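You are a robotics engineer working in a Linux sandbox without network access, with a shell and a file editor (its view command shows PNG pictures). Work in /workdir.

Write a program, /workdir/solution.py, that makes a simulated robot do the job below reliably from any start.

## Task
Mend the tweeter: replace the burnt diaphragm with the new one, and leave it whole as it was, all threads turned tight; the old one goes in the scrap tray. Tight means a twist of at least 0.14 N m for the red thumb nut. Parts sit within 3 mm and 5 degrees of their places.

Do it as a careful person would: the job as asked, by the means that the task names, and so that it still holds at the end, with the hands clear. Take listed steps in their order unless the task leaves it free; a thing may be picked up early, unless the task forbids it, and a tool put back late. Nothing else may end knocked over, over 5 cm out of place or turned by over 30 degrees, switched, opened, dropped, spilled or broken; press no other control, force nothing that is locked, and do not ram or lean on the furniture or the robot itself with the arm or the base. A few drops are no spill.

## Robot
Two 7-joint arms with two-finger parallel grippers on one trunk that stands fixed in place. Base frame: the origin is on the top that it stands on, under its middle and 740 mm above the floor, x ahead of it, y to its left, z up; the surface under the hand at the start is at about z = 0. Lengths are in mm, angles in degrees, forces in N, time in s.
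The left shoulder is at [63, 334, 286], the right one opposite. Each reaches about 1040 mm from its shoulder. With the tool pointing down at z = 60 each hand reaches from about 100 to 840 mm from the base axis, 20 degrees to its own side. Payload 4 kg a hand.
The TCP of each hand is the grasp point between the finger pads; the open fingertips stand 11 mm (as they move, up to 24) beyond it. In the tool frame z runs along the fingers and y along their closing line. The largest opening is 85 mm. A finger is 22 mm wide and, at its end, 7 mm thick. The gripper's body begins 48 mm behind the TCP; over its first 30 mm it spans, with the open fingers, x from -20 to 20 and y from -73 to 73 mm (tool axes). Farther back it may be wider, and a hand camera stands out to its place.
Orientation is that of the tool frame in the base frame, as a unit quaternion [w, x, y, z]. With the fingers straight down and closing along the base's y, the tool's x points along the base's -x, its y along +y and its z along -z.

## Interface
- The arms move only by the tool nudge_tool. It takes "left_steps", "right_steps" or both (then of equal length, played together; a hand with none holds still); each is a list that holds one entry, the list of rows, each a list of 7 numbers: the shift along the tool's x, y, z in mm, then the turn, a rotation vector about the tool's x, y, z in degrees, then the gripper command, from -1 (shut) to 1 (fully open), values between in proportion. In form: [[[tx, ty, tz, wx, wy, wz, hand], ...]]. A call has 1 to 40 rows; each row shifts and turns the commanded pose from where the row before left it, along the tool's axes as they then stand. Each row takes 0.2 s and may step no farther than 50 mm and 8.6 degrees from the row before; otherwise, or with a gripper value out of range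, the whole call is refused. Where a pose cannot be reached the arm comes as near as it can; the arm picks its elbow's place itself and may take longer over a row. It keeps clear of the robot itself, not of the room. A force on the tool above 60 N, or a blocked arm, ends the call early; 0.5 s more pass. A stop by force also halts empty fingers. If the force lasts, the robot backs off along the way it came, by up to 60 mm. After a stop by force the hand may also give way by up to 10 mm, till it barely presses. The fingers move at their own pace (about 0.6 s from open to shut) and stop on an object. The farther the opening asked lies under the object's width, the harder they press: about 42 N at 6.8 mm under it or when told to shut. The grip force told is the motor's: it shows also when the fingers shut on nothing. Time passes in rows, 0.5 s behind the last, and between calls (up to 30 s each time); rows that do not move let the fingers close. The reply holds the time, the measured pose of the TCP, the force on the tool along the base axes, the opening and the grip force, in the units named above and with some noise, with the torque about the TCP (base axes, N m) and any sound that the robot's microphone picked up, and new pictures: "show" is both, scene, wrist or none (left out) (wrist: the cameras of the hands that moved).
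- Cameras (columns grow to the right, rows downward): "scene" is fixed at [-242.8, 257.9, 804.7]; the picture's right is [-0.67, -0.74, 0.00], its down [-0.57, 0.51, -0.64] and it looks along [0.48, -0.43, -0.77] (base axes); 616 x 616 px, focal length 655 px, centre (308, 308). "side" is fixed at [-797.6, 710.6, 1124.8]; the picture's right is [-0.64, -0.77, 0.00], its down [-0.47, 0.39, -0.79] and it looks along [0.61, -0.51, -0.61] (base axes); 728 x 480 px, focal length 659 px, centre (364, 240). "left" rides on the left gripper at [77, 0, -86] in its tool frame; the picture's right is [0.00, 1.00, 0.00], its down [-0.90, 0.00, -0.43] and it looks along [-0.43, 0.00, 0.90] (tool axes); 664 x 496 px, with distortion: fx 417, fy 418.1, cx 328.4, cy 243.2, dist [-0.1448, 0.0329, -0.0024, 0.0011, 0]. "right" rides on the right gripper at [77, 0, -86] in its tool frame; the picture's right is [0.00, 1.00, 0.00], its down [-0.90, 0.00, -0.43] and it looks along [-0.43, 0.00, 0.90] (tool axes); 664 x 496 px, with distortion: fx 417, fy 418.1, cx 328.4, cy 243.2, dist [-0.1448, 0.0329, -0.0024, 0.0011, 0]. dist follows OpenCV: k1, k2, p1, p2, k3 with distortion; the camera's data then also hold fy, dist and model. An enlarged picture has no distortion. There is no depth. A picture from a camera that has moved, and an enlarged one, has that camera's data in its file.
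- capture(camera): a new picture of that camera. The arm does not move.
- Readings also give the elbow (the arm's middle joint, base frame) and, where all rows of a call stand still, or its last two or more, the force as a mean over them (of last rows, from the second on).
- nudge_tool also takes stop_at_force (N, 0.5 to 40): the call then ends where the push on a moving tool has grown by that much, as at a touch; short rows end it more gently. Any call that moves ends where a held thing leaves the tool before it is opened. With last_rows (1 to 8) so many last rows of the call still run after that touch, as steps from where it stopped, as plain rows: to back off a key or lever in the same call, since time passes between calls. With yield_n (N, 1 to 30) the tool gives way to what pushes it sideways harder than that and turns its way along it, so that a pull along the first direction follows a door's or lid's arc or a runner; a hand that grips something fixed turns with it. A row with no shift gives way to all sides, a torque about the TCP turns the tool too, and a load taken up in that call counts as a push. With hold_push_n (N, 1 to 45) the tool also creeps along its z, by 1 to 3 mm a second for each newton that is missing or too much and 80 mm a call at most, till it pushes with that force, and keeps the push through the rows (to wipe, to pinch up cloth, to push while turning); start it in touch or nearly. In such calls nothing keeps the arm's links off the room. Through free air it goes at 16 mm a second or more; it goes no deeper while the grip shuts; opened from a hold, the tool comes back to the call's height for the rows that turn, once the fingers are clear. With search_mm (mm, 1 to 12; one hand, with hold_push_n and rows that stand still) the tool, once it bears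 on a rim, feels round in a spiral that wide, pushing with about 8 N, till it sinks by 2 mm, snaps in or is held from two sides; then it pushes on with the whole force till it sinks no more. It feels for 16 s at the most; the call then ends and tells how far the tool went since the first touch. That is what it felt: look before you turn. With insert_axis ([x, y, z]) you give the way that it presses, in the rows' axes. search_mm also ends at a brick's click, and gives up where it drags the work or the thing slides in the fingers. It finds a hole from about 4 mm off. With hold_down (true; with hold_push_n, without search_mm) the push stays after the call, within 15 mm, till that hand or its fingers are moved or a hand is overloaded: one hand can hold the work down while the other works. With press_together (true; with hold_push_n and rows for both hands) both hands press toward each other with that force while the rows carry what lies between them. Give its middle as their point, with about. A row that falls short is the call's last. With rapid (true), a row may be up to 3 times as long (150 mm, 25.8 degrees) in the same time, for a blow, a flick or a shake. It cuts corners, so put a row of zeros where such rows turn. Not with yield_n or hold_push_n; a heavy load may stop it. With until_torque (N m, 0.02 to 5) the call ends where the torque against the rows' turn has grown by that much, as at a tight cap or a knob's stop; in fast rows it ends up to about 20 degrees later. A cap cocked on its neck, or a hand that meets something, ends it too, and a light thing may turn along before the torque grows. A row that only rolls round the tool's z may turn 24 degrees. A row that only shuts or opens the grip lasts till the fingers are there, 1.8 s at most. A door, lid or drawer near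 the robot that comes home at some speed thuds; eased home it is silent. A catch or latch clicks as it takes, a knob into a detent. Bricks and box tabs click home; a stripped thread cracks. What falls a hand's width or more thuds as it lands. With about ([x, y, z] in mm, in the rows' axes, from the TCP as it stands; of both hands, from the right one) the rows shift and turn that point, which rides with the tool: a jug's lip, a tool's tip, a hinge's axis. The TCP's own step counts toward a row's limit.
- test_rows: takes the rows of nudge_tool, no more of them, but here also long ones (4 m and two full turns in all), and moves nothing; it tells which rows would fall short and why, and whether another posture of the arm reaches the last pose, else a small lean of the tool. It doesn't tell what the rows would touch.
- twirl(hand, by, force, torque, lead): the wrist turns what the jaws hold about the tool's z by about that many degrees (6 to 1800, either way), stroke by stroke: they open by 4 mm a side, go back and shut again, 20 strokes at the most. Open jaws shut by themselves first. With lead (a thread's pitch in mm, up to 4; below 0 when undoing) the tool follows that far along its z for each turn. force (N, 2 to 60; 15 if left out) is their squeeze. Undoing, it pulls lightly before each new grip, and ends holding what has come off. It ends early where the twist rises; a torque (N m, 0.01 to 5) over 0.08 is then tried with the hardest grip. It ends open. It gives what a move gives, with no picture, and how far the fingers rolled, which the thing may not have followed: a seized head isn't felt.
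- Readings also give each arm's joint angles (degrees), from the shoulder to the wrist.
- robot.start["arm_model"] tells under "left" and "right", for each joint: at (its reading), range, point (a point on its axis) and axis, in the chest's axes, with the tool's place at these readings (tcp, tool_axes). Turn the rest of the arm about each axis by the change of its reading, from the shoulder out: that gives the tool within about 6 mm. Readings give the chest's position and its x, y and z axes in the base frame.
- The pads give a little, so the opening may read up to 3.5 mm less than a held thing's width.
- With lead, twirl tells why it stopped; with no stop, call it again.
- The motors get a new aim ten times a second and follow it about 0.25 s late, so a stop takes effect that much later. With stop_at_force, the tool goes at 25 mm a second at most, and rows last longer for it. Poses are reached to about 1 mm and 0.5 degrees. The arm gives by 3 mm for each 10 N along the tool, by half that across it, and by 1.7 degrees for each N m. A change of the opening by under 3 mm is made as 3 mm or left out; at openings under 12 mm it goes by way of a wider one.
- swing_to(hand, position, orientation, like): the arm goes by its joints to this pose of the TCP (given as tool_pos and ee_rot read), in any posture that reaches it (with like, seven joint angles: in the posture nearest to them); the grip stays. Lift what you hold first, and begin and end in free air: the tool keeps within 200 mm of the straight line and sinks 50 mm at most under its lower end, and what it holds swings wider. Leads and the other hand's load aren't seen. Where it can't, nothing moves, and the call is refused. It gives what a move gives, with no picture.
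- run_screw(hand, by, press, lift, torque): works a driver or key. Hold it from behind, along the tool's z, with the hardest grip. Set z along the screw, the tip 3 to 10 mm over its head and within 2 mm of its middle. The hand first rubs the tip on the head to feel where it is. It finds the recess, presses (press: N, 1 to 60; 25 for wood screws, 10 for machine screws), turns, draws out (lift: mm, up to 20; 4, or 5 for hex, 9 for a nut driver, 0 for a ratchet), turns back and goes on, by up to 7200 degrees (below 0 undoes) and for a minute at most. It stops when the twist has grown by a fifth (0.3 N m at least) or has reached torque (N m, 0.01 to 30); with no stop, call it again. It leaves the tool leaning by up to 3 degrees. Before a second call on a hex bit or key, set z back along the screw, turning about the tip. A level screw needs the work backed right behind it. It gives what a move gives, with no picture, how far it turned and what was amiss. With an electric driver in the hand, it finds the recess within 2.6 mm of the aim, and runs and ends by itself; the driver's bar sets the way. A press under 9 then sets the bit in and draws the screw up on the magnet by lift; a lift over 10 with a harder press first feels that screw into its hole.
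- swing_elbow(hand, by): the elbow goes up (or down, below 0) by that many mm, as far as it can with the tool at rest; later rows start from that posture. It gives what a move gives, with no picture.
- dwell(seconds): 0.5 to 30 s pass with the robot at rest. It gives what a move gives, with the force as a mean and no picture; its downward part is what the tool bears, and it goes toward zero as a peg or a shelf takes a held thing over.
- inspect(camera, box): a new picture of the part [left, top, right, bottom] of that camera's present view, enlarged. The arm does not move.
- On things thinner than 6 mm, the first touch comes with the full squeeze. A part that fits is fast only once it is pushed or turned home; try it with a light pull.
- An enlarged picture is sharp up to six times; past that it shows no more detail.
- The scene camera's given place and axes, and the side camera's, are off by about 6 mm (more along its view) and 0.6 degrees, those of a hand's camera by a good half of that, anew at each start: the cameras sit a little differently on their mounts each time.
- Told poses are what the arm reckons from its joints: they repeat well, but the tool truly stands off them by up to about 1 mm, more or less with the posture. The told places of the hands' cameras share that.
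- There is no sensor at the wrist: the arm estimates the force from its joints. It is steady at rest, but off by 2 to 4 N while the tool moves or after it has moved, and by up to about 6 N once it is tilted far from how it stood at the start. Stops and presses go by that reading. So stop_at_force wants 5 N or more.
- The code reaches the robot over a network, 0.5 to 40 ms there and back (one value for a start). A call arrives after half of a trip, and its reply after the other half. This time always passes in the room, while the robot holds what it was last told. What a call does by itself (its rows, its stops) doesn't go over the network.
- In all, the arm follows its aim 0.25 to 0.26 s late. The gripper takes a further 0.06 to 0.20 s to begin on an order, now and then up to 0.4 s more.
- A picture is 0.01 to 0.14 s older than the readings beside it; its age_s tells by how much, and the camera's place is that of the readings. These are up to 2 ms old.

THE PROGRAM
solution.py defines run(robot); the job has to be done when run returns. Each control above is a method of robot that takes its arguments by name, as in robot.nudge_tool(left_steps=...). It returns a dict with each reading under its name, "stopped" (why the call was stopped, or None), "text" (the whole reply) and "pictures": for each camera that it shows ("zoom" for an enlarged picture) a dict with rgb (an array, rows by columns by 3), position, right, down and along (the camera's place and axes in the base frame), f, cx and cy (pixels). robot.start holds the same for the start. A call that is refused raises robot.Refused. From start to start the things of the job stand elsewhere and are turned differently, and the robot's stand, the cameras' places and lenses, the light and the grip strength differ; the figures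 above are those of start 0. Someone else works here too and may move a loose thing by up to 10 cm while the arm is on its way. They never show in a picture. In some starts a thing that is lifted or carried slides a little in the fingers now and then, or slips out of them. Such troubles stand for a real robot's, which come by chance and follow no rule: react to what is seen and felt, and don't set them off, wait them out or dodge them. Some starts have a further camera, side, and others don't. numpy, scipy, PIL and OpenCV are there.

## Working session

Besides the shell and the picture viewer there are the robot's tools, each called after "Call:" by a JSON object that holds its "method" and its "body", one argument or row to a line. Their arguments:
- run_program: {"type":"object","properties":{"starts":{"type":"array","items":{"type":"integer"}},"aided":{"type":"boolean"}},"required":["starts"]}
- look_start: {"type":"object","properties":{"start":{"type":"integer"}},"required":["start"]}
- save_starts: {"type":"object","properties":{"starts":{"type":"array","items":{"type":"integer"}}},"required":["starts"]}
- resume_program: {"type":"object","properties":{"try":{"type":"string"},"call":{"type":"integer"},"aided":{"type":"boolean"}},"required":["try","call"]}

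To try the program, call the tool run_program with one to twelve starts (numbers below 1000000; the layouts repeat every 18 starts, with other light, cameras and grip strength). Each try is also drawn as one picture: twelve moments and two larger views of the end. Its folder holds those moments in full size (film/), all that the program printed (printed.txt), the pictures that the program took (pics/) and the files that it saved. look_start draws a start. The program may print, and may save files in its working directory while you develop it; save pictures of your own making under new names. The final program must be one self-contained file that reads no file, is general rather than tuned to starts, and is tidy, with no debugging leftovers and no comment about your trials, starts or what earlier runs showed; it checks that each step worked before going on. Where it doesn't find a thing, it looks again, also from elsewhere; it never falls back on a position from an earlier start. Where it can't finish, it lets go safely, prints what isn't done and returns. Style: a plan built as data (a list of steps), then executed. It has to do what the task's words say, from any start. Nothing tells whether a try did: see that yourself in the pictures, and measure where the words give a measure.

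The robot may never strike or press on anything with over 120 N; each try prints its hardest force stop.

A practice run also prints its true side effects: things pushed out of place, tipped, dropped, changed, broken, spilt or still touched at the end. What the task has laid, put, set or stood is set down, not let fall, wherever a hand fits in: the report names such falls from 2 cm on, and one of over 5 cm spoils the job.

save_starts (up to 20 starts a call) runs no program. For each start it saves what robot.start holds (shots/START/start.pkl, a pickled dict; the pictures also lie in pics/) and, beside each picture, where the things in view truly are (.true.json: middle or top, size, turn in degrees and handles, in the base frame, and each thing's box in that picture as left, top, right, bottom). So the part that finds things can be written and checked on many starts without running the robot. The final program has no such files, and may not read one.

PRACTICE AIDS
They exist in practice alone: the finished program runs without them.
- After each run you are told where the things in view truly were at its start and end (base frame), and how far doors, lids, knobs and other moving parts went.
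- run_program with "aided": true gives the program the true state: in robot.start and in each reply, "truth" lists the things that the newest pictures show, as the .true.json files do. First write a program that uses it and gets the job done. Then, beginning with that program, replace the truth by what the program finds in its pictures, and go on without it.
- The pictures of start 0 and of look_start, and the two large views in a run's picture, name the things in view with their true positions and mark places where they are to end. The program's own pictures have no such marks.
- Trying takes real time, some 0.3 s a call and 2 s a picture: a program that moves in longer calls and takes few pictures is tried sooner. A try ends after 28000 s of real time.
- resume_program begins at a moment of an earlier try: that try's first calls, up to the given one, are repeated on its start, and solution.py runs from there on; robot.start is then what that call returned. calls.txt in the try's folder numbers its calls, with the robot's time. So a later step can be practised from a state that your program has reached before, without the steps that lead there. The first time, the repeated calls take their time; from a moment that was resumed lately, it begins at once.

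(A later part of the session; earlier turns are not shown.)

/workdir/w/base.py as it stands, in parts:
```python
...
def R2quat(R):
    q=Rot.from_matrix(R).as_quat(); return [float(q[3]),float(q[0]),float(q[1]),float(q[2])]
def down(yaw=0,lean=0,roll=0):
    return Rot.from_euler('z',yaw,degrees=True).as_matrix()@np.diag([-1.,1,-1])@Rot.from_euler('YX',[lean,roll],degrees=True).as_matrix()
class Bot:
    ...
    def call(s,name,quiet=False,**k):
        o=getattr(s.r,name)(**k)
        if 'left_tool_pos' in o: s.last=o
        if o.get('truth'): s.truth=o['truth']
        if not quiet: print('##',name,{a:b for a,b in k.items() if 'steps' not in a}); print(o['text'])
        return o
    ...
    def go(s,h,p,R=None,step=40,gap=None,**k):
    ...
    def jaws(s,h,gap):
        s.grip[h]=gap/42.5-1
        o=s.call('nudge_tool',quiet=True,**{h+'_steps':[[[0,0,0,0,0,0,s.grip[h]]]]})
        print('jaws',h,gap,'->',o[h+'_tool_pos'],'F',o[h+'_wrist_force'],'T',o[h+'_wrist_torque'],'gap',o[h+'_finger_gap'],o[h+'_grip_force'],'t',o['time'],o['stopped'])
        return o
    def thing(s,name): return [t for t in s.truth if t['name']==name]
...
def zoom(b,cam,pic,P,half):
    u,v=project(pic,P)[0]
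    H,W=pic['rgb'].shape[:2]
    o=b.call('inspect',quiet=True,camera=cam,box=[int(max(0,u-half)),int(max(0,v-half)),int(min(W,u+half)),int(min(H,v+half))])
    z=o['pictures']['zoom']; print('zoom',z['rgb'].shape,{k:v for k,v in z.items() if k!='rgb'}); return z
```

```bash
cd /workdir; ls -R runs/002_start1; cut -c1-600 runs/002_start1/printed.txt; cat runs/002_start1/calls.txt | cut -c1-200
```

```text
runs/002_start1:
calls.txt
film
film.png
pics
printed.txt
solution.py

runs/002_start1/film:
00_0s.png
01_0s.png
02_6s.png
03_6s.png
04_6s.png
05_6s.png
06_11s.png
07_11s.png
08_11s.png
09_11s.png
10_11s.png
11_11s.png

runs/002_start1/pics:
000_left.json
000_left.png
000_right.json
000_right.png
000_scene.json
000_scene.png
000_side.json
000_side.png
001_zoom.json
001_zoom.png
002_zoom.json
002_zoom.png
003_zoom.json
003_zoom.png
004_zoom.json
004_zoom.png
005_right.json
005_right.png
006_zoom.json
006_zoom.png
007_right.json
007_right.png
008_zoom.json
008_zoom.png
009_right.json
009_right.png
013_right.json
013_right.png
014_zoom.json
014_zoom.png
018_right.json
018_right.png
dict_keys(['stopped', 'text', 'time', 'left_tool_pos', 'left_ee_rot', 'left_wrist_force', 'left_wrist_torque', 'left_finger_gap', 'left_grip_force', 'left_joint angles', 'left_elbow', 'right_tool_pos', 'right_ee_rot', 'right_wrist_force', 'right_wrist_torque', 'right_finger_gap', 'right_grip_force', 'right_joint angles', 'right_elbow', 'chest position', 'chest axes', 'truth', 'pictures', 'arm_model'])
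[{'name': 'tweeter magnet', 'centre': [371.0, -168.0, 43.0], 'size': [122.0, 122.0, 86.0], 'yaw': -30.0, 'tilt': 0, 'foot_top_z': [0.0, 86.0]}, {'name': 'new diaphragm', 'centre': [605.0, -75.0, 18.0], 'size': [50.0, 50.0, 19.0], 'yaw': -95.0, 'tilt': 0, 'foot_top_z': [8.0, 27.0]}, {'name': 'tweeter cover', 'centre': [371.0, -168.0, 75.0], 'size': [119.0, 80.0, 38.0], 'yaw': -30.0, 'tilt': 0, 'foot_top_z': [56.0, 94.0]}, {'name': 'red thumb nut', 'centre': [414.0, -192.0, 85.0], 'size': [22.0, 22.0, 13.0], 'yaw': -30.0, 'tilt': 0, 'foot_top_z': [78.0, 91.0]}, {'name': 'red thumb nut', 'centre'
## inspect {'camera': 'scene', 'box': [380, 140, 616, 340]}
2.61 times; it has an f, cx and cy of its own
## inspect {'camera': 'scene', 'box': [370, 230, 616, 430]}
2.50 times; it has an f, cx and cy of its own
zoom (616, 616, 3) {'position': array([ 987.8, -381.3,  633.3]), 'right': array([0.3316, 0.9434, 0.    ]), 'down': array([ 0.5639, -0.1982, -0.8017]), 'along': array([-0.7564,  0.2658, -0.5977]), 'f': 3539.9, 'cx': 324.8, 'cy': -22.4, 'age_s': 0.059}
zoom (616, 616, 3) {'position': array([ 987.8, -381.3,  633.3]), 'right': array([0.3316, 0.9434, 0.    ]), 'down': array([ 0.5639, -0.1982, -0.8017]), 'along': array([-0.7564,  0.2658, -0.5977]), 'f': 4867.3, 'cx': -754.6, 'cy': -1116.5, 'age_s': 0.079}
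go right [ 371. -168.  200.] {'show': 'wrist'} -> [370.4, -168.0, 199.0] [0.0, 0.0, 1.0, -0.001] F [0.8, 1.3, 0.2] T [0.06, -0.01, -0.05] gap 85.1 0.0 q [85.8, 37.6, 90.4, 114.7, -40.1, 70.8, -159.8] t 2.4 None
    ["right joints allow a turn about the tool's z of: [50.0, -360.0]"]
zoom (498, 664, 3) {'position': array([ 294.4, -168.8,  286.2]), 'right': array([ 0.0011,  1.    , -0.0015]), 'down': array([ 9.023e-01, -3.000e-04,  4.311e-01]), 'along': array([ 0.4311, -0.0019, -0.9023]), 'f': 666.0, 'cx': 329.6, 'cy': 313.8, 'age_s': 0.049}
go right [ 391. -168.  140.] {'show': 'wrist'} -> [391.2, -168.7, 140.2] [0.0, 0.001, 1.0, 0.0] F [0.1, -0.7, -0.1] T [0.11, 0.02, -0.04] gap 85.1 0.0 q [76.9, 43.0, 80.7, 117.0, -48.2, 64.5, -154.0] t 3.5 None
    ["right joints allow a turn about the tool's z of: [40.0, -360.0]"]
zoom (498, 664, 3) {'position': array([ 315.3, -169.4,  227.2]), 'right': array([ 1.8e-03,  1.0e+00, -5.0e-04]), 'down': array([ 0.9024, -0.0014,  0.4309]), 'along': array([ 0.4309, -0.0013, -0.9024]), 'f': 448.8, 'cx': 328.1, 'cy': 284.7, 'age_s': 0.037}
go right [ 311. -228.  130.] {'show': 'wrist'} -> [326.4, -217.1, 132.1] [0.133, -0.314, 0.939, 0.055] F [-0.7, 0.2, -0.7] T [-0.08, -0.02, -0.03] gap 85.1 0.0 q [64.4, 9.7, 56.9, 144.8, -48.7, 22.7, -107.6] t 5.8 None
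    ['right hand out of reach, approached as far as the arm can: row 6 (row 6: joint 4 at its end (1 is at the shoulder); short by 4.0 mm and 2.0 degrees)', "right joints allow a turn about the tool's z of: [90.0, -360.0]"]
go right [ 371. -168.  200.] {} -> [369.9, -168.2, 200.4] [0.002, 0.0, 1.0, 0.0] F [0.0, -0.2, -0.2] T [-0.03, -0.12, -0.01] gap 85.1 0.1 q [85.6, 33.4, 86.3, 114.9, -36.5, 67.3, -164.1] t 7.7 None
    ["right joints allow a turn about the tool's z of: [50.0, -360.0]"]
go right [605. -75. 200.] {} -> [507.9, -113.8, 199.5] [0.0, -0.001, 1.0, 0.001] F [0.3, 0.9, 0.2] T [-0.26, -0.05, -0.05] gap 85.1 0.1 q [63.3, 45.6, 70.6, 87.0, -43.6, 78.5, -169.1] t 9.2 None
    ['right hand out of reach, approached as far as the arm can: row 5 (row 5: the arm would meet the other arm; short by 33.0 mm and 0.0 degrees)', "right joints allow a turn about the tool's z of: [0.0, -360.0]"]
go right [605. -75.  70.] {'show': 'wrist'} -> [521.6, -108.0, 181.4] [0.0, -0.001, 1.0, 0.001] F [-0.2, 0.4, 0.6] T [-0.07, -0.12, -0.07] gap 85.1 0.0 q [57.8, 43.4, 58.7, 85.3, -38.1, 72.8, -174.6] t 10.3 None
    ['right hand out of reach, approached as far as the arm can: row 1 (row 1: the arm would meet the other arm; short by 10.0 mm and 0.0 degrees)', "right joints allow a turn about the tool's z of: [0.0, -360.0]"]
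zoom (498, 664, 3) {'position': array([ 445.8, -109.3,  268.3]), 'right': array([-0.0012,  1.    ,  0.002 ]), 'down': array([9.025e-01, 3.000e-04, 4.306e-01]), 'along': array([ 0.4306,  0.0023, -0.9025]), 'f': 1005.7, 'cx': 214.3, 'cy': 122.6, 'age_s': 0.03}
## test_rows {}
right hand would fall short: row 1 (row 1: the arm would meet the other arm; short by 381.0 mm and 0.0 degrees; another posture of the arm reaches the last pose)
{'stopped': None, 'text': 'right hand would fall short: row 1 (row 1: the arm would meet the other arm; short by 381.0 mm and 0.0 degrees; another posture of the arm reaches the last pose)', 'right hand would fall short': 'row 1 (row 1: the arm would meet the other arm; short by 381.0 mm and 0.0 degrees; another posture of the arm reaches the last pose)', 'truth': [{'name': 'tweeter magnet', 'centre': [371.0, -168.0, 43.0], 'size': [122.0, 122.0, 86.0], 'yaw': -30.0, 'tilt': 0, 'foot_top_z': [0.0, 86.0]}, {'name': 'new diaphragm', 'centre': [605.0, -75.0, 18.0], 'size': [50.0, 50.0, 19.0], 'ya
go right [605. -75. 200.] {} -> [522.8, -107.5, 181.4] [0.001, -0.001, 1.0, 0.002] F [-0.6, 0.5, 0.1] T [-0.06, -0.15, 0.06] gap 85.1 0.0 q [57.8, 43.5, 58.7, 85.2, -38.2, 72.8, -174.6] t 11.1 None
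    ['right hand out of reach, approached as far as the arm can: row 1 (row 1: the arm would meet the other arm; short by 29.0 mm and 0.0 degrees)', "right joints allow a turn about the tool's z of: [0.0, -360.0]"]
## capture {'camera': 'right'}
taken
dict_keys(['stopped', 'text', 'taken', 'truth', 'pictures'])
1 0.1 s inspect
2 0.1 s inspect
3 0.1 s inspect
4 0.1 s inspect
5 2.4 s nudge_tool
6 2.4 s inspect
7 3.5 s nudge_tool
8 3.5 s inspect
9 5.8 s nudge_tool
10 7.7 s nudge_tool
11 9.2 s nudge_tool
12 10.3 s nudge_tool
13 10.4 s inspect
14 10.4 s test_rows
15 11.1 s nudge_tool
16 11.1 s capture
```

View /workdir/runs/002_start1/film.png

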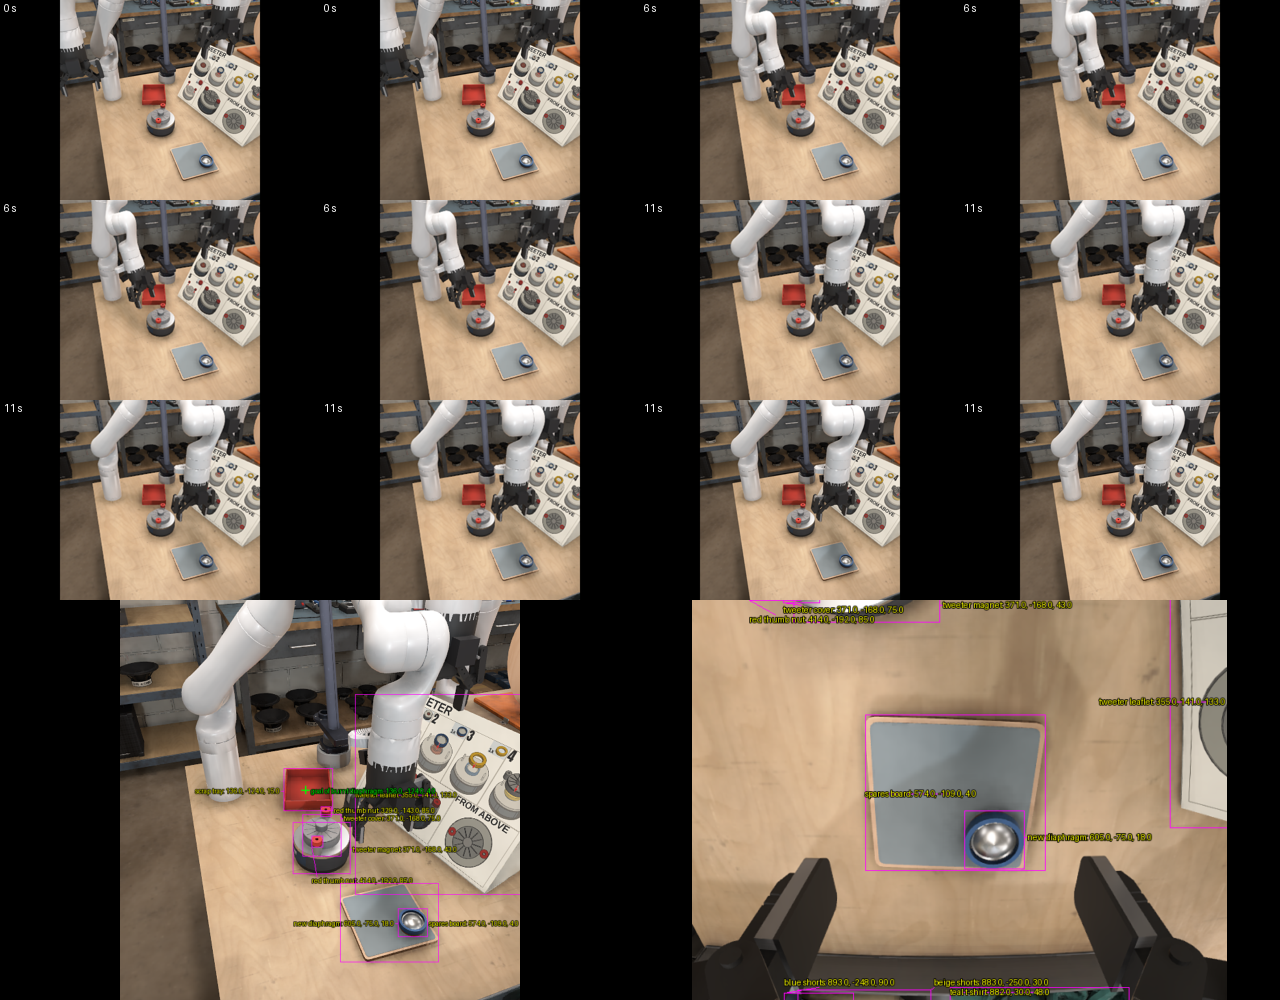

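```bash
cd /workdir; cat > w/mont.py <<'EOF'
import sys,cv2,numpy as np,os
out=sys.argv[1]; cols=int(sys.argv[2]); W=int(sys.argv[3]); fs=sys.argv[4:]
ims=[]
for f in fs:
    im=cv2.imread(f); s=W/im.shape[1]; im=cv2.resize(im,None,fx=s,fy=s,interpolation=cv2.INTER_AREA if s<1 else cv2.INTER_CUBIC)
    cv2.putText(im,os.path.basename(f)[:-4],(4,16),0,0.5,(0,255,255),1); ims.append(im)
H=max(i.shape[0] for i in ims); rows=(len(ims)+cols-1)//cols
M=np.zeros((rows*H,cols*W,3),np.uint8)
for k,i in enumerate(ims): M[k//cols*H:k//cols*H+i.shape[0],k%cols*W:k%cols*W+i.shape[1]]=i[:,:W]
cv2.imwrite(out,M)
EOF
cd runs/002_start1/pics; python3 /workdir/w/mont.py /workdir/w/a.png 3 620 001_zoom.png 002_zoom.png 003_zoom.png 004_zoom.png 006_zoom.png 008_zoom.png 009_right.png 014_zoom.png 007_right.png
```

```text
(no output)
```

View /workdir/w/a.png

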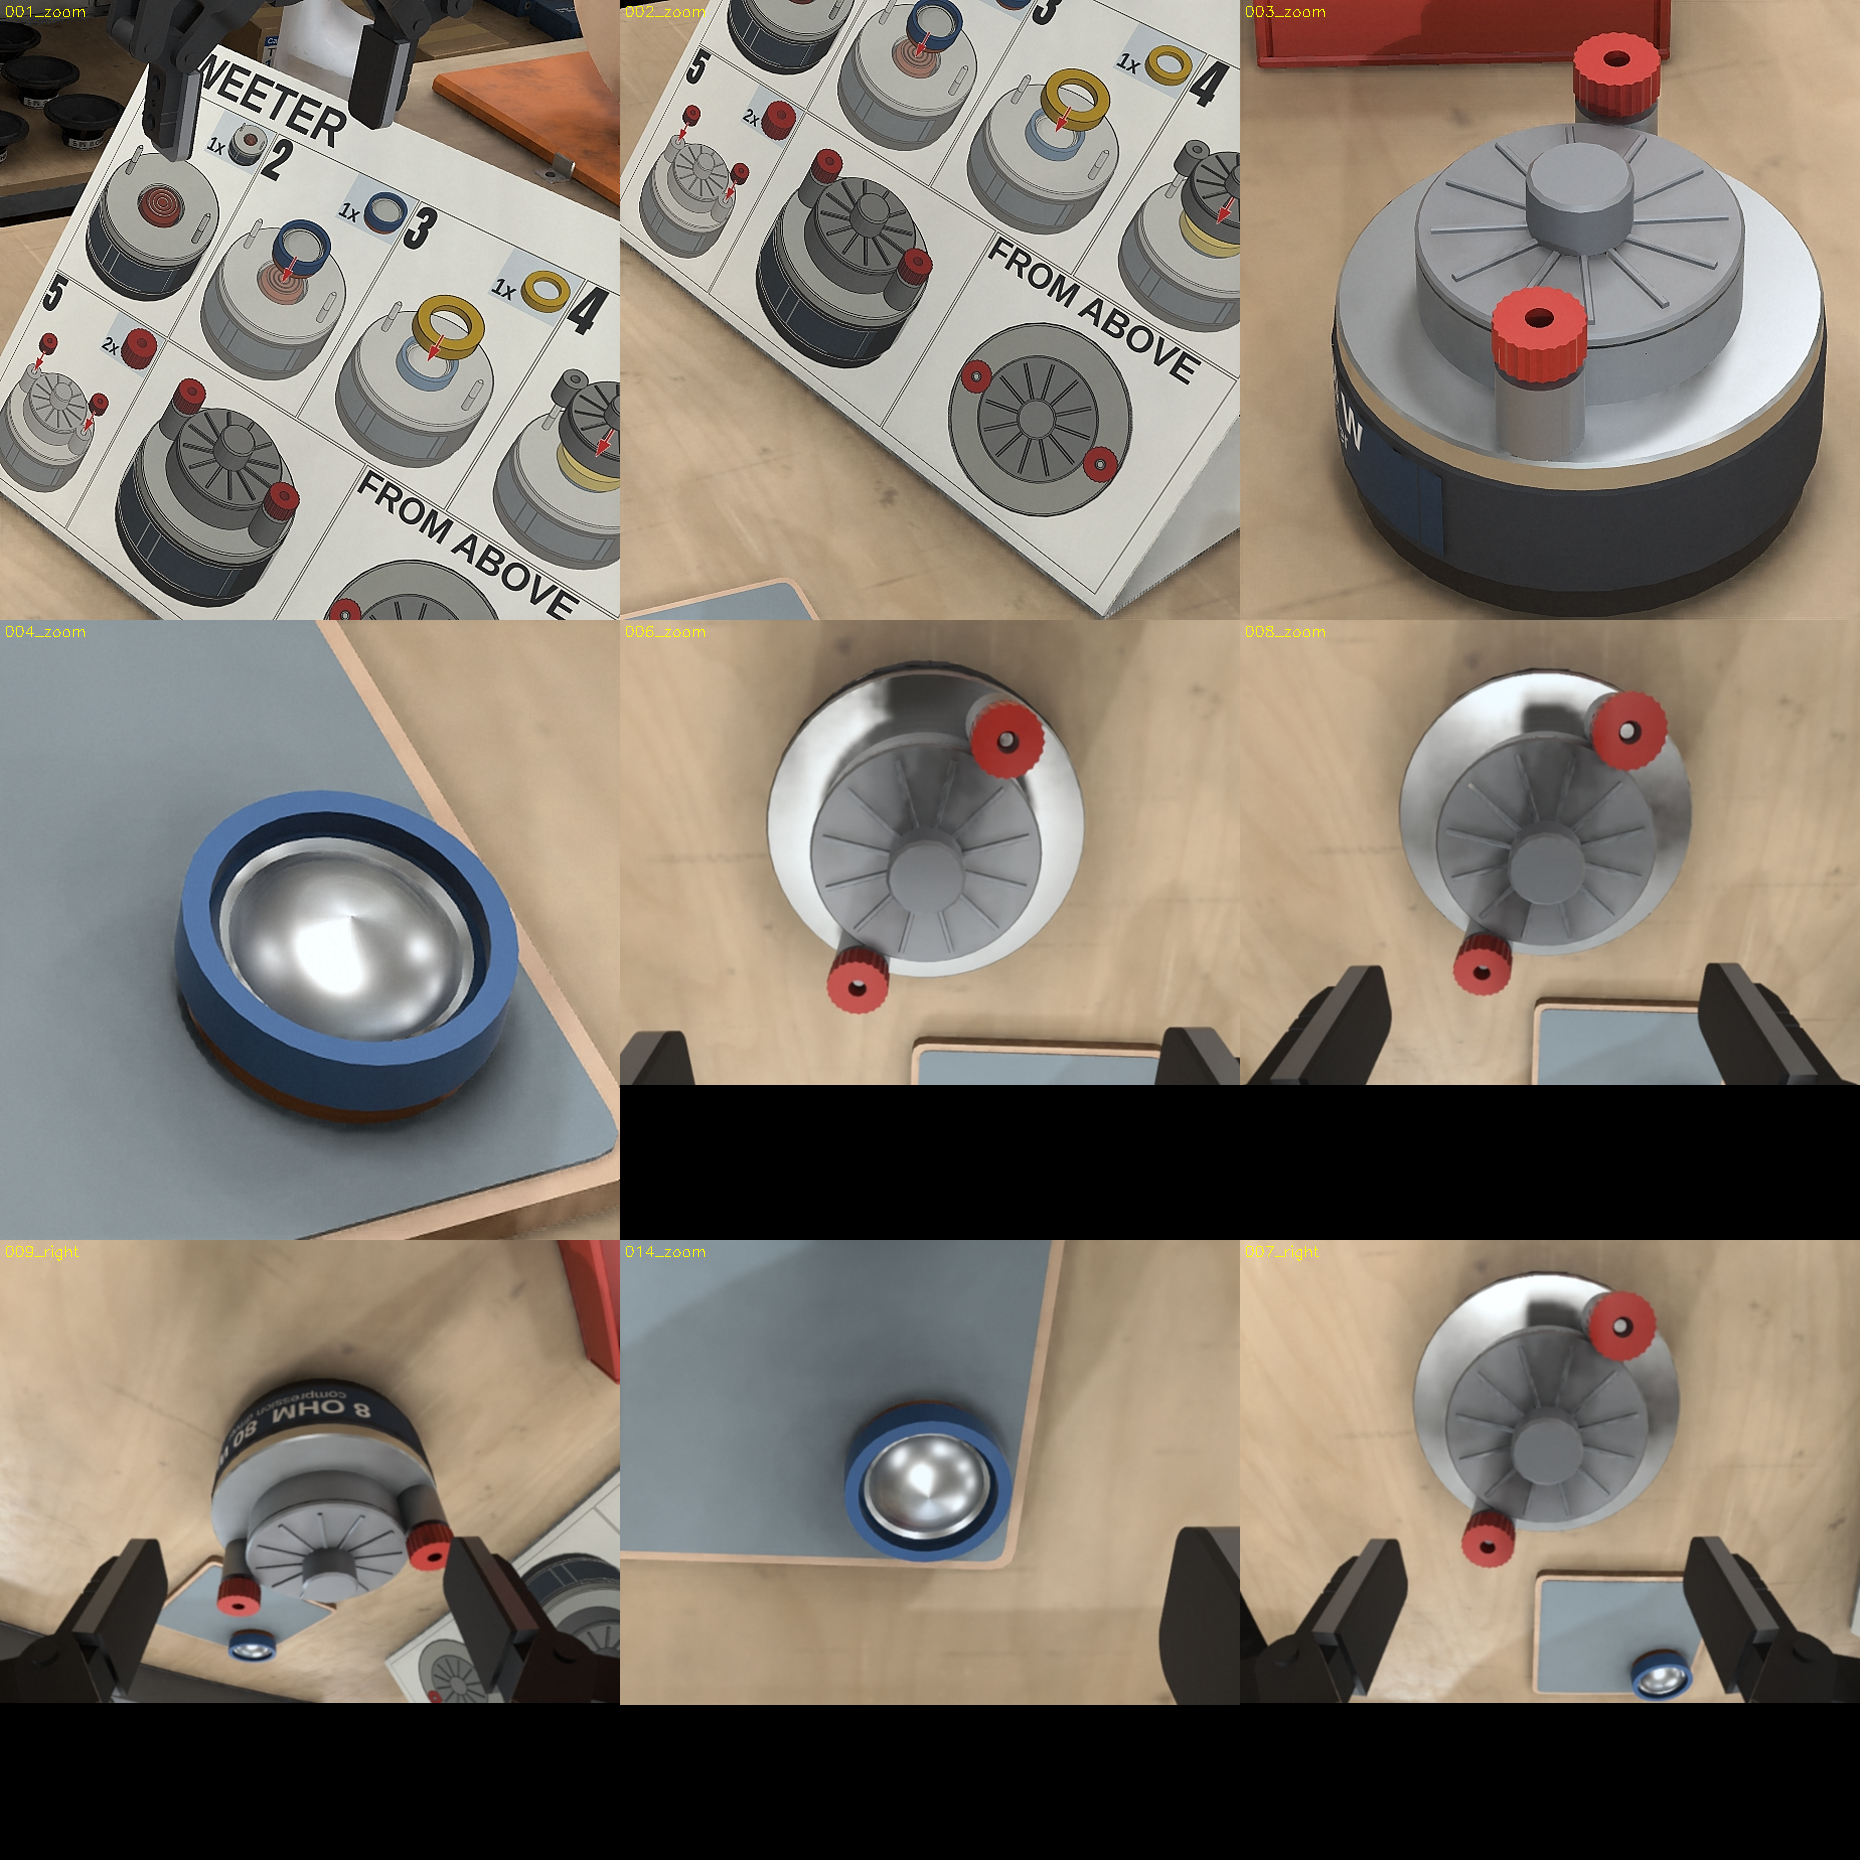

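```bash
cd /workdir; cat >> w/base.py <<'EOF'
def brief(o,h):
    print('  ->',o[h+'_tool_pos'],o[h+'_ee_rot'],'F',o[h+'_wrist_force'],'T',o[h+'_wrist_torque'],'gap',o[h+'_finger_gap'],o[h+'_grip_force'],'q',o[h+'_joint angles'],'t',o['time'],o['stopped'])
    print('   ',[l for l in o['text'].split('\n') if not l.startswith(('left_','right_','chest','time'))])
    print('   ',{k:v for k,v in o.items() if not k.startswith(('left_','right_','chest','time','text','truth','pictures','stopped'))})
def tr(b,*names):
    for t in b.truth:
        if any(n in t['name'] for n in names): print('   T',t['name'],t.get('centre'),t.get('size'),t.get('yaw'),t.get('tilt'),t.get('foot_top_z'))
def scz(b,P,half=55):
    return zoom(b,'scene',b.r.start['pictures']['scene'],P,half)
EOF
sed -i "s/; print('zoom',z\['rgb'\].shape,{k:v for k,v in z.items() if k!='rgb'}); return z/; return z/" w/base.py
cat w/base.py > solution.py; cat >> solution.py <<'EOF'
def run(robot):
    b=Bot(robot); h='right'
    m=np.array(b.thing('tweeter magnet')[0]['centre'])
    nuts=[np.array(t['centre']) for t in b.thing('red thumb nut')]
    b.go('left',[460,200,420],down(0))
    b.go('left',[380,450,400],down(20))
    o=b.call('swing_to',quiet=True,hand=h,position=[400,-200,260],orientation=R2quat(down(60)),like=[-20,10,0,110,0,60,30]); brief(o,h)
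    n=nuts[0]
    b.go(h,[n[0],n[1],140],down(60),gap=34,show='wrist')
    b.go(h,[n[0],n[1],106.5],down(60),step=10,stop_at_force=8,show='wrist')
    scz(b,n,30)
    b.jaws(h,10)
    scz(b,n,30)
    o=b.call('twirl',quiet=True,hand=h,by=-360,force=30,lead=-1.5); brief(o,h)
    scz(b,n,30); tr(b,'nut','magnet')
    o=b.call('twirl',quiet=True,hand=h,by=-360,force=15,lead=-1.5); brief(o,h)
    scz(b,n,30); tr(b,'nut','magnet')
EOF
```

```text
(no output)
```

Call:
{"method": "run_program", "body": {
  "starts": [1],
  "aided": true
}}

```text
start 1: the program ran to its end; ended at 83 s after 12 calls; force stops 0; side effects: none; picture: runs/003_start1/film.png
truly, at the start (base frame, mm): tweeter magnet middle [371.0, -168.0, 43.0], turned -30.0 degrees; new diaphragm middle [605.0, -75.0, 18.0], turned -95.0 degrees; tweeter cover middle [371.0, -168.0, 75.0], turned -30.0 degrees; red thumb nut middle [414.0, -192.0, 85.0], turned -30.0 degrees; red thumb nut middle [329.0, -143.0, 85.0], turned -30.0 degrees; scrap tray top [136.0, -124.0, 4.0], turned -17.0 degrees; tweeter leaflet middle [355.0, 141.0, 133.0], turned 15.0 degrees; spares board middle [574.0, -109.0, 4.0], turned -3.0 degrees
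truly, at the end (base frame, mm): tweeter magnet middle [371.0, -168.0, 43.0], turned -30.0 degrees; new diaphragm middle [605.0, -75.0, 18.0], turned -95.0 degrees; tweeter cover middle [371.0, -168.0, 75.0], turned -30.0 degrees; red thumb nut middle [414.0, -192.0, 87.0], turned -30.0 degrees; red thumb nut middle [329.0, -143.0, 85.0], turned -30.0 degrees; scrap tray top [136.0, -124.0, 4.0], turned -17.0 degrees; spares board middle [574.0, -109.0, 4.0], turned -3.0 degrees; cable reeler supply drum middle [170.0, 630.0, 290.0], turned to 0.0 degrees (shut 0.0, open 360.0); scrap tray middle [136.0, -124.0, 15.0], turned -17.0 degrees; cable reeler crank middle [606.0, 630.0, 302.0], turned to 0.0 degrees (shut 0.0, open 360.0); tweeter leaflet middle [355.0, 141.0, 133.0], turned 15.0 degrees
truly, parts that move: cable reeler supply drum turns from 0 (shut) to 360 (open) degrees: 0 at the start, 0 to 0 on the way, 0 at the end; cable reeler crank turns from 0 (shut) to 360 (open) degrees: 0 at the start, 0 to 0 on the way, 0 at the end
go left [460 200 420] {} -> [459.6, 200.4, 419.8] [0.0, 0.001, 1.0, -0.001] F [-1.4, -2.4, 0.1] T [0.31, -0.29, 0.06] gap 85.1 0.1 q [7.0, 15.6, -15.7, 68.1, 4.1, 96.7, 158.5] t 1.9 None
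    ["left joints allow a turn about the tool's z of: [20.0, -350.0]"]
go left [380 450 400] {} -> [379.3, 449.0, 401.1] [0.001, -0.173, 0.985, -0.001] F [-0.9, -2.2, -1.8] T [0.28, -0.2, 0.07] gap 85.1 0.1 q [-61.3, 6.4, -45.9, 84.5, 4.5, 90.9, 175.8] t 4.7 None
    ["left joints allow a turn about the tool's z of: [0.0, -350.0]"]
  -> [400.2, -199.8, 259.9] [0.001, -0.501, 0.866, 0.002] F [-0.3, 0.5, 0.2] T [0.03, -0.07, 0.03] gap 85.1 0.1 q [-109.7, -56.5, -67.4, 102.4, -51.9, 101.4, -77.1] t 12.1 None
    []
    {}
go right [ 414. -192.  140.] {'show': 'wrist'} -> [414.3, -193.4, 139.8] [-0.001, -0.501, 0.866, 0.0] F [-0.1, -0.3, -0.9] T [-0.04, -0.02, 0.18] gap 33.6 0.0 q [-112.3, -66.9, -78.0, 111.8, -64.1, 91.9, -73.0] t 13.6 None
    ["right joints allow a turn about the tool's z of: [110.0, -310.0]"]
go right [ 414.  -192.   106.5] {'stop_at_force': 8, 'show': 'wrist'} -> [414.0, -191.6, 106.4] [0.0, -0.498, 0.867, -0.002] F [0.2, -0.9, -0.4] T [0.12, -0.1, 0.21] gap 33.6 0.0 q [-112.4, -69.9, -81.0, 114.2, -68.1, 89.3, -72.2] t 15.4 None
    ["right joints allow a turn about the tool's z of: [110.0, -310.0]"]
jaws right 10 -> [413.8, -191.7, 106.6] F [0.5, -1.0, 0.1] T [0.13, -0.11, 0.16] gap 22.1 36.6 t 16.3 None
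  -> [413.5, -192.3, 107.7] [0.002, 0.868, 0.497, 0.003] F [-0.7, -0.6, 0.0] T [0.21, -0.24, 0.04] gap 32.8 0.0 q [-118.6, -41.2, -114.7, 114.7, -46.7, 55.3, 87.7] t 43.7 None
    ['fingers rolled: -360.0', 'strokes: 3']
    {'fingers rolled': -360.0, 'strokes': 3}
   T tweeter magnet [371.0, -168.0, 43.0] [122.0, 122.0, 86.0] -30.0 0 [0.0, 86.0]
   T red thumb nut [414.0, -192.0, 86.0] [22.0, 22.0, 13.0] -30.0 0 [79.0, 92.0]
   T red thumb nut [329.0, -143.0, 85.0] [22.0, 22.0, 13.0] -30.0 0 [78.0, 91.0]
  -> [414.0, -191.9, 109.5] [0.002, 0.867, 0.498, 0.006] F [1.5, 0.1, -0.4] T [0.18, 0.22, 0.05] gap 32.8 0.0 q [-118.3, -41.1, -114.2, 114.9, -47.0, 55.2, 88.1] t 83.0 None
    ['fingers rolled: -360.0', 'strokes: 4']
    {'fingers rolled': -360.0, 'strokes': 4}
   T tweeter magnet [371.0, -168.0, 43.0] [122.0, 122.0, 86.0] -30.0 0 [0.0, 86.0]
   T red thumb nut [414.0, -192.0, 87.0] [22.0, 22.0, 13.0] -30.0 0 [80.0, 93.0]
   T red thumb nut [329.0, -143.0, 85.0] [22.0, 22.0, 13.0] -30.0 0 [78.0, 91.0]
```

```bash
cd /workdir; ls -la --time-style=full-iso runs/003_start1 runs/003_start1/pics solution.py | head -30; cat > w/kin.py <<'EOF'
import numpy as np,pickle
from scipy.spatial.transform import Rotation as Rot
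np.set_printoptions(precision=2,suppress=True,linewidth=200)
def fk(m,q):
    R=np.eye(3);t=np.zeros(3);P=[];A=[]
    for p,a,q0,qi in zip(m['point'],m['axis'],m['at'],q):
        p=np.array(p);a=np.array(a);a=a/np.linalg.norm(a)
        P.append(R@p+t);A.append(R@a)
        Q=Rot.from_rotvec(a*np.radians(qi-q0)).as_matrix()
        t=t+R@(p-Q@p);R=R@Q
    return R@np.array(m['tcp'])+t,R@np.array(m['tool_axes']).T,np.array(P),np.array(A)
if __name__=='__main__':
    for s in (0,1):
        d=pickle.load(open(f'shots/{s}/start.pkl','rb'))
        for h in('left','right'):
            m=d['arm_model'][h]; print(h,m['at'])
            for q in ([0]*7,[0,30,0,100,0,50,0]):
                p,R,P,A=fk(m,q); print(q,p,R.T.ravel()); print(np.hstack([P,A]))
        if s==1: print(fk(m,[-109.7, -56.5, -67.4, 102.4, -51.9, 101.4, -77.1])[:3])
EOF
python3 w/kin.py
```

```text
-rw-r--r-- 1 agent agent 4600 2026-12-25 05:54:59.428953997 +0000 solution.py

runs/003_start1:
total 960
drwxr-xr-x 4 agent agent   4096 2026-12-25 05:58:32.128692378 +0000 .
drwxr-xr-x 4 agent agent   4096 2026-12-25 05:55:32.612685816 +0000 ..
-rw-r--r-- 1 agent agent    217 1970-01-01 00:00:00.000000000 +0000 calls.txt
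drwxr-xr-x 2 agent agent   4096 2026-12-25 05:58:32.112692377 +0000 film
-rw-r--r-- 1 agent agent 946332 1970-01-01 00:00:00.000000000 +0000 film.png
drwxr-xr-x 2 agent agent   4096 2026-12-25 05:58:23.463400866 +0000 pics
-rw-r--r-- 1 agent agent   2451 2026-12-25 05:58:23.484692062 +0000 printed.txt
-rw-r--r-- 1 agent agent   4600 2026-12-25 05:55:32.615932829 +0000 solution.py

runs/003_start1/pics:
total 4464
drwxr-xr-x 2 agent agent   4096 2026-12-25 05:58:23.463400866 +0000 .
drwxr-xr-x 4 agent agent   4096 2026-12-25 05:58:32.128692378 +0000 ..
-rw-r--r-- 1 agent agent    272 1970-01-01 00:00:00.000000000 +0000 000_left.json
-rw-r--r-- 1 agent agent 400240 1970-01-01 00:00:00.000000000 +0000 000_left.png
-rw-r--r-- 1 agent agent    273 1970-01-01 00:00:00.000000000 +0000 000_right.json
-rw-r--r-- 1 agent agent 346362 1970-01-01 00:00:00.000000000 +0000 000_right.png
-rw-r--r-- 1 agent agent    195 1970-01-01 00:00:00.000000000 +0000 000_scene.json
-rw-r--r-- 1 agent agent 592291 1970-01-01 00:00:00.000000000 +0000 000_scene.png
-rw-r--r-- 1 agent agent    196 1970-01-01 00:00:00.000000000 +0000 000_side.json
-rw-r--r-- 1 agent agent 596351 1970-01-01 00:00:00.000000000 +0000 000_side.png
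-rw-r--r-- 1 agent agent    275 1970-01-01 00:00:00.000000000 +0000 005_right.json
-rw-r--r-- 1 agent agent 363303 1970-01-01 00:00:00.000000000 +0000 005_right.png
-rw-r--r-- 1 agent agent    274 1970-01-01 00:00:00.000000000 +0000 006_right.json
-rw-r--r-- 1 agent agent 362199 1970-01-01 00:00:00.000000000 +0000 006_right.png
-rw-r--r-- 1 agent agent    197 1970-01-01 00:00:00.000000000 +0000 007_zoom.json
left [33.4, 28.57, -9.91, 55.84, 4.77, 95.92, 138.41]
[0, 0, 0, 0, 0, 0, 0] [  59.92  328.71 1044.66] [-1.  0.  0. -0. -1.  0.  0.  0.  1.]
[[  60.    330.   -128.3     0.      0.     -1.  ]
 [  60.03  335.41    0.      0.      1.      0.  ]
 [  60.03  341.75  210.42    0.      0.      1.  ]
 [  60.    335.35  420.8     0.      1.     -0.  ]
 [  60.05  329.05  629.2     0.      0.      1.  ]
 [  60.    328.81  735.16    0.      1.     -0.  ]
 [  59.96  328.69  902.66    0.      0.      1.  ]]
[0, 30, 0, 100, 0, 50, 0] [ 511.3   328.6  -147.13] [ 1. -0. -0. -0. -1.  0. -0. -0. -1.]
[[  60.    330.   -128.3     0.      0.     -1.  ]
 [  60.03  335.41    0.      0.      1.      0.  ]
 [ 165.24  341.75  182.23    0.5    -0.      0.87]
 [ 270.4   335.35  364.44    0.      1.     -0.  ]
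 [ 430.02  329.    230.44    0.77   -0.     -0.64]
 [ 511.22  328.74  162.37    0.      1.     -0.  ]
 [ 511.26  328.6    -5.13   -0.     -0.     -1.  ]]
right [121.57, -39.95, 83.08, 100.54, 39.71, 86.36, 136.33]
[0, 0, 0, 0, 0, 0, 0] [  60.16 -328.77 1044.62] [-1.  0. -0. -0. -1. -0. -0. -0.  1.]
[[  60.   -330.   -128.3     0.      0.      1.  ]
 [  59.98 -335.39    0.      0.      1.      0.  ]
 [  59.99 -341.7   210.4    -0.     -0.     -1.  ]
 [  60.1  -335.28  420.81    0.      1.      0.  ]
 [  60.18 -328.97  629.24    0.      0.     -1.  ]
 [  60.09 -328.81  735.12    0.      1.      0.  ]
 [  60.12 -328.66  902.62    0.      0.     -1.  ]]
[0, 30, 0, 100, 0, 50, 0] [ 511.21 -328.76 -147.15] [ 1. -0.  0. -0. -1.  0.  0. -0. -1.]
[[  60.   -330.   -128.3     0.      0.      1.  ]
 [  59.98 -335.39    0.      0.      1.      0.  ]
 [ 165.19 -341.7   182.21   -0.5    -0.     -0.87]
 [ 270.49 -335.28  364.37    0.      1.      0.  ]
 [ 430.11 -328.98  230.34   -0.77    0.      0.64]
 [ 511.28 -328.82  162.35    0.      1.     -0.  ]
 [ 511.25 -328.66   -5.15   -0.      0.      1.  ]]
left [31.41, 30.59, -16.89, 56.27, 8.53, 94.16, 134.63]
[0, 0, 0, 0, 0, 0, 0] [  60.14  328.72 1044.64] [-1. -0.  0.  0. -1. -0.  0. -0.  1.]
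[[  60.    330.   -128.3     0.      0.     -1.  ]
 [  59.99  335.39    0.     -0.      1.      0.  ]
 [  60.02  341.72  210.39    0.      0.      1.  ]
 [  60.05  335.35  420.86   -0.      1.      0.  ]
 [  60.11  328.97  629.21    0.     -0.      1.  ]
 [  60.15  328.76  735.14   -0.      1.      0.  ]
 [  60.16  328.66  902.54    0.     -0.      1.  ]]
[0, 30, 0, 100, 0, 50, 0] [ 511.17  328.82 -147.14] [ 1.  0. -0.  0. -1. -0. -0.  0. -1.]
[[  60.    330.   -128.3     0.      0.     -1.  ]
 [  59.99  335.39    0.     -0.      1.      0.  ]
 [ 165.21  341.72  182.19    0.5     0.      0.87]
 [ 270.47  335.37  364.44   -0.      1.      0.  ]
 [ 430.04  329.02  230.47    0.77    0.     -0.64]
 [ 511.16  328.83  162.36   -0.      1.      0.  ]
 [ 511.15  328.75   -5.04   -0.      0.     -1.  ]]
right [42.6, 23.98, 84.92, 101.74, -24.54, 77.21, -132.43]
[0, 0, 0, 0, 0, 0, 0] [  59.92 -328.66 1044.71] [-1. -0.  0.  0. -1.  0.  0.  0.  1.]
[[  60.   -330.   -128.3     0.      0.      1.  ]
 [  59.94 -335.38   -0.     -0.      1.      0.  ]
 [  59.95 -341.78  210.47   -0.      0.     -1.  ]
 [  59.88 -335.35  420.83    0.      1.     -0.  ]
 [  59.88 -328.94  629.32    0.      0.     -1.  ]
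 [  59.87 -328.84  735.21   -0.      1.      0.  ]
 [  59.85 -328.66  902.71   -0.     -0.     -1.  ]]
[0, 30, 0, 100, 0, 50, 0] [ 511.08 -328.67 -147.09] [ 1. -0. -0. -0. -1.  0. -0. -0. -1.]
[[  60.   -330.   -128.3     0.      0.      1.  ]
 [  59.94 -335.38   -0.     -0.      1.      0.  ]
 [ 165.19 -341.77  182.27   -0.5     0.     -0.87]
 [ 270.3  -335.35  364.48   -0.      1.     -0.  ]
 [ 430.02 -328.95  230.46   -0.77    0.      0.64]
 [ 511.14 -328.85  162.41    0.      1.     -0.  ]
 [ 511.15 -328.67   -5.09    0.      0.      1.  ]]
(array([ 400.16, -199.24,  -25.95]), array([[-0.5 , -0.87, -0.  ],
       [-0.87,  0.5 ,  0.  ],
       [-0.  ,  0.  , -1.  ]]), array([[  60.  , -330.  , -128.3 ],
       [  54.95, -328.13,   -0.  ],
       [ 108.09, -160.74,  116.18],
       [ 170.58,    6.69,  227.31],
       [ 323.85, -130.24,  262.93],
       [ 400.02, -200.85,  283.54],
       [ 400.14, -199.95,  116.05]]))
```

View /workdir/runs/003_start1/film.png

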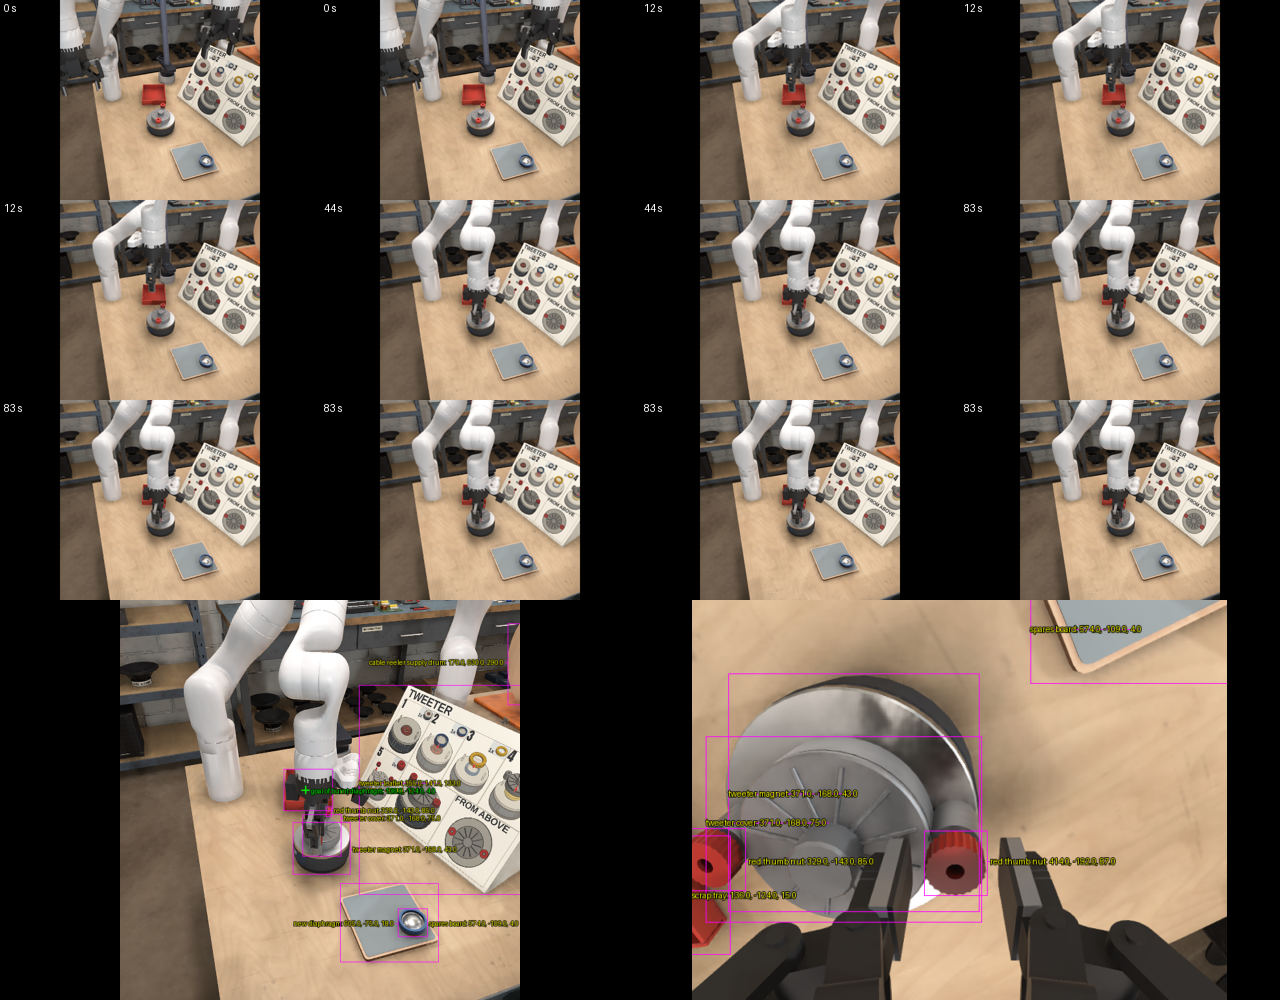

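```bash
cd /workdir; cat >> w/base.py <<'EOF'
import time
def az(a,lean=0): return down(a-180,lean)
def like(h,p,a):
    s=1 if h=='right' else -1
    d=np.array(p[:2])-[60,-330*s]; r=np.hypot(*d); z=p[2]+309.5-285.7; D=np.hypot(r,z)
    q4=180-np.degrees(np.arccos((420.8**2+314.4**2-D*D)/(2*420.8*314.4)))
    q2=90-np.degrees(np.arctan2(z,r)+np.arccos((420.8**2+D*D-314.4**2)/(2*420.8*D)))
    b=np.degrees(np.arctan2(d[1],d[0]))
    return [float(x) for x in [s*b,q2,0,q4,0,180-q2-q4,s*((a-b+180)%360-180)]]
def roll(b,h,deg,dz=0,**k):
    n=int(np.ceil(abs(deg)/23.9))
    rows=[[0,0,0,0,0,deg/n,b.grip[h]]]*n
    if dz: rows=[[0,0,dz,0,0,0,b.grip[h]]]+rows
    t=time.time()
    o=b.call('nudge_tool',quiet=True,**{h+'_steps':[rows]},**k); print('roll',deg,dz,k,'wall',round(time.time()-t,1)); brief(o,h); return o
EOF
cat w/base.py > solution.py; cat >> solution.py <<'EOF'
def run(robot):
    b=Bot(robot); h='right'; t0=time.time()
    m=np.array(b.thing('tweeter magnet')[0]['centre'])
    nuts=[np.array(t['centre']) for t in b.thing('red thumb nut')]
    b.go('left',[460,200,420],down(0))
    b.go('left',[380,450,400],down(-20))
    print('wall',time.time()-t0)
    p=[400,-200,260]
    o=b.call('swing_to',quiet=True,hand=h,position=p,orientation=R2quat(az(21)),like=like(h,p,21)); brief(o,h)
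    print('wall',time.time()-t0)
    n=nuts[0]
    b.go(h,[n[0],n[1],140],gap=34)
    roll(b,h,160)
    b.go(h,[n[0],n[1],106.5],step=10,stop_at_force=8)
    print('wall',time.time()-t0)
    for i in range(2):
        b.jaws(h,16)
        roll(b,h,-320)
        tr(b,'nut','magnet')
        b.jaws(h,30)
        roll(b,h,320,-0.9)
    print('wall',time.time()-t0)
    b.call('capture',camera=h)
    print('wall',time.time()-t0)
    tr(b,'nut','magnet')
EOF
```

```text
(no output)
```

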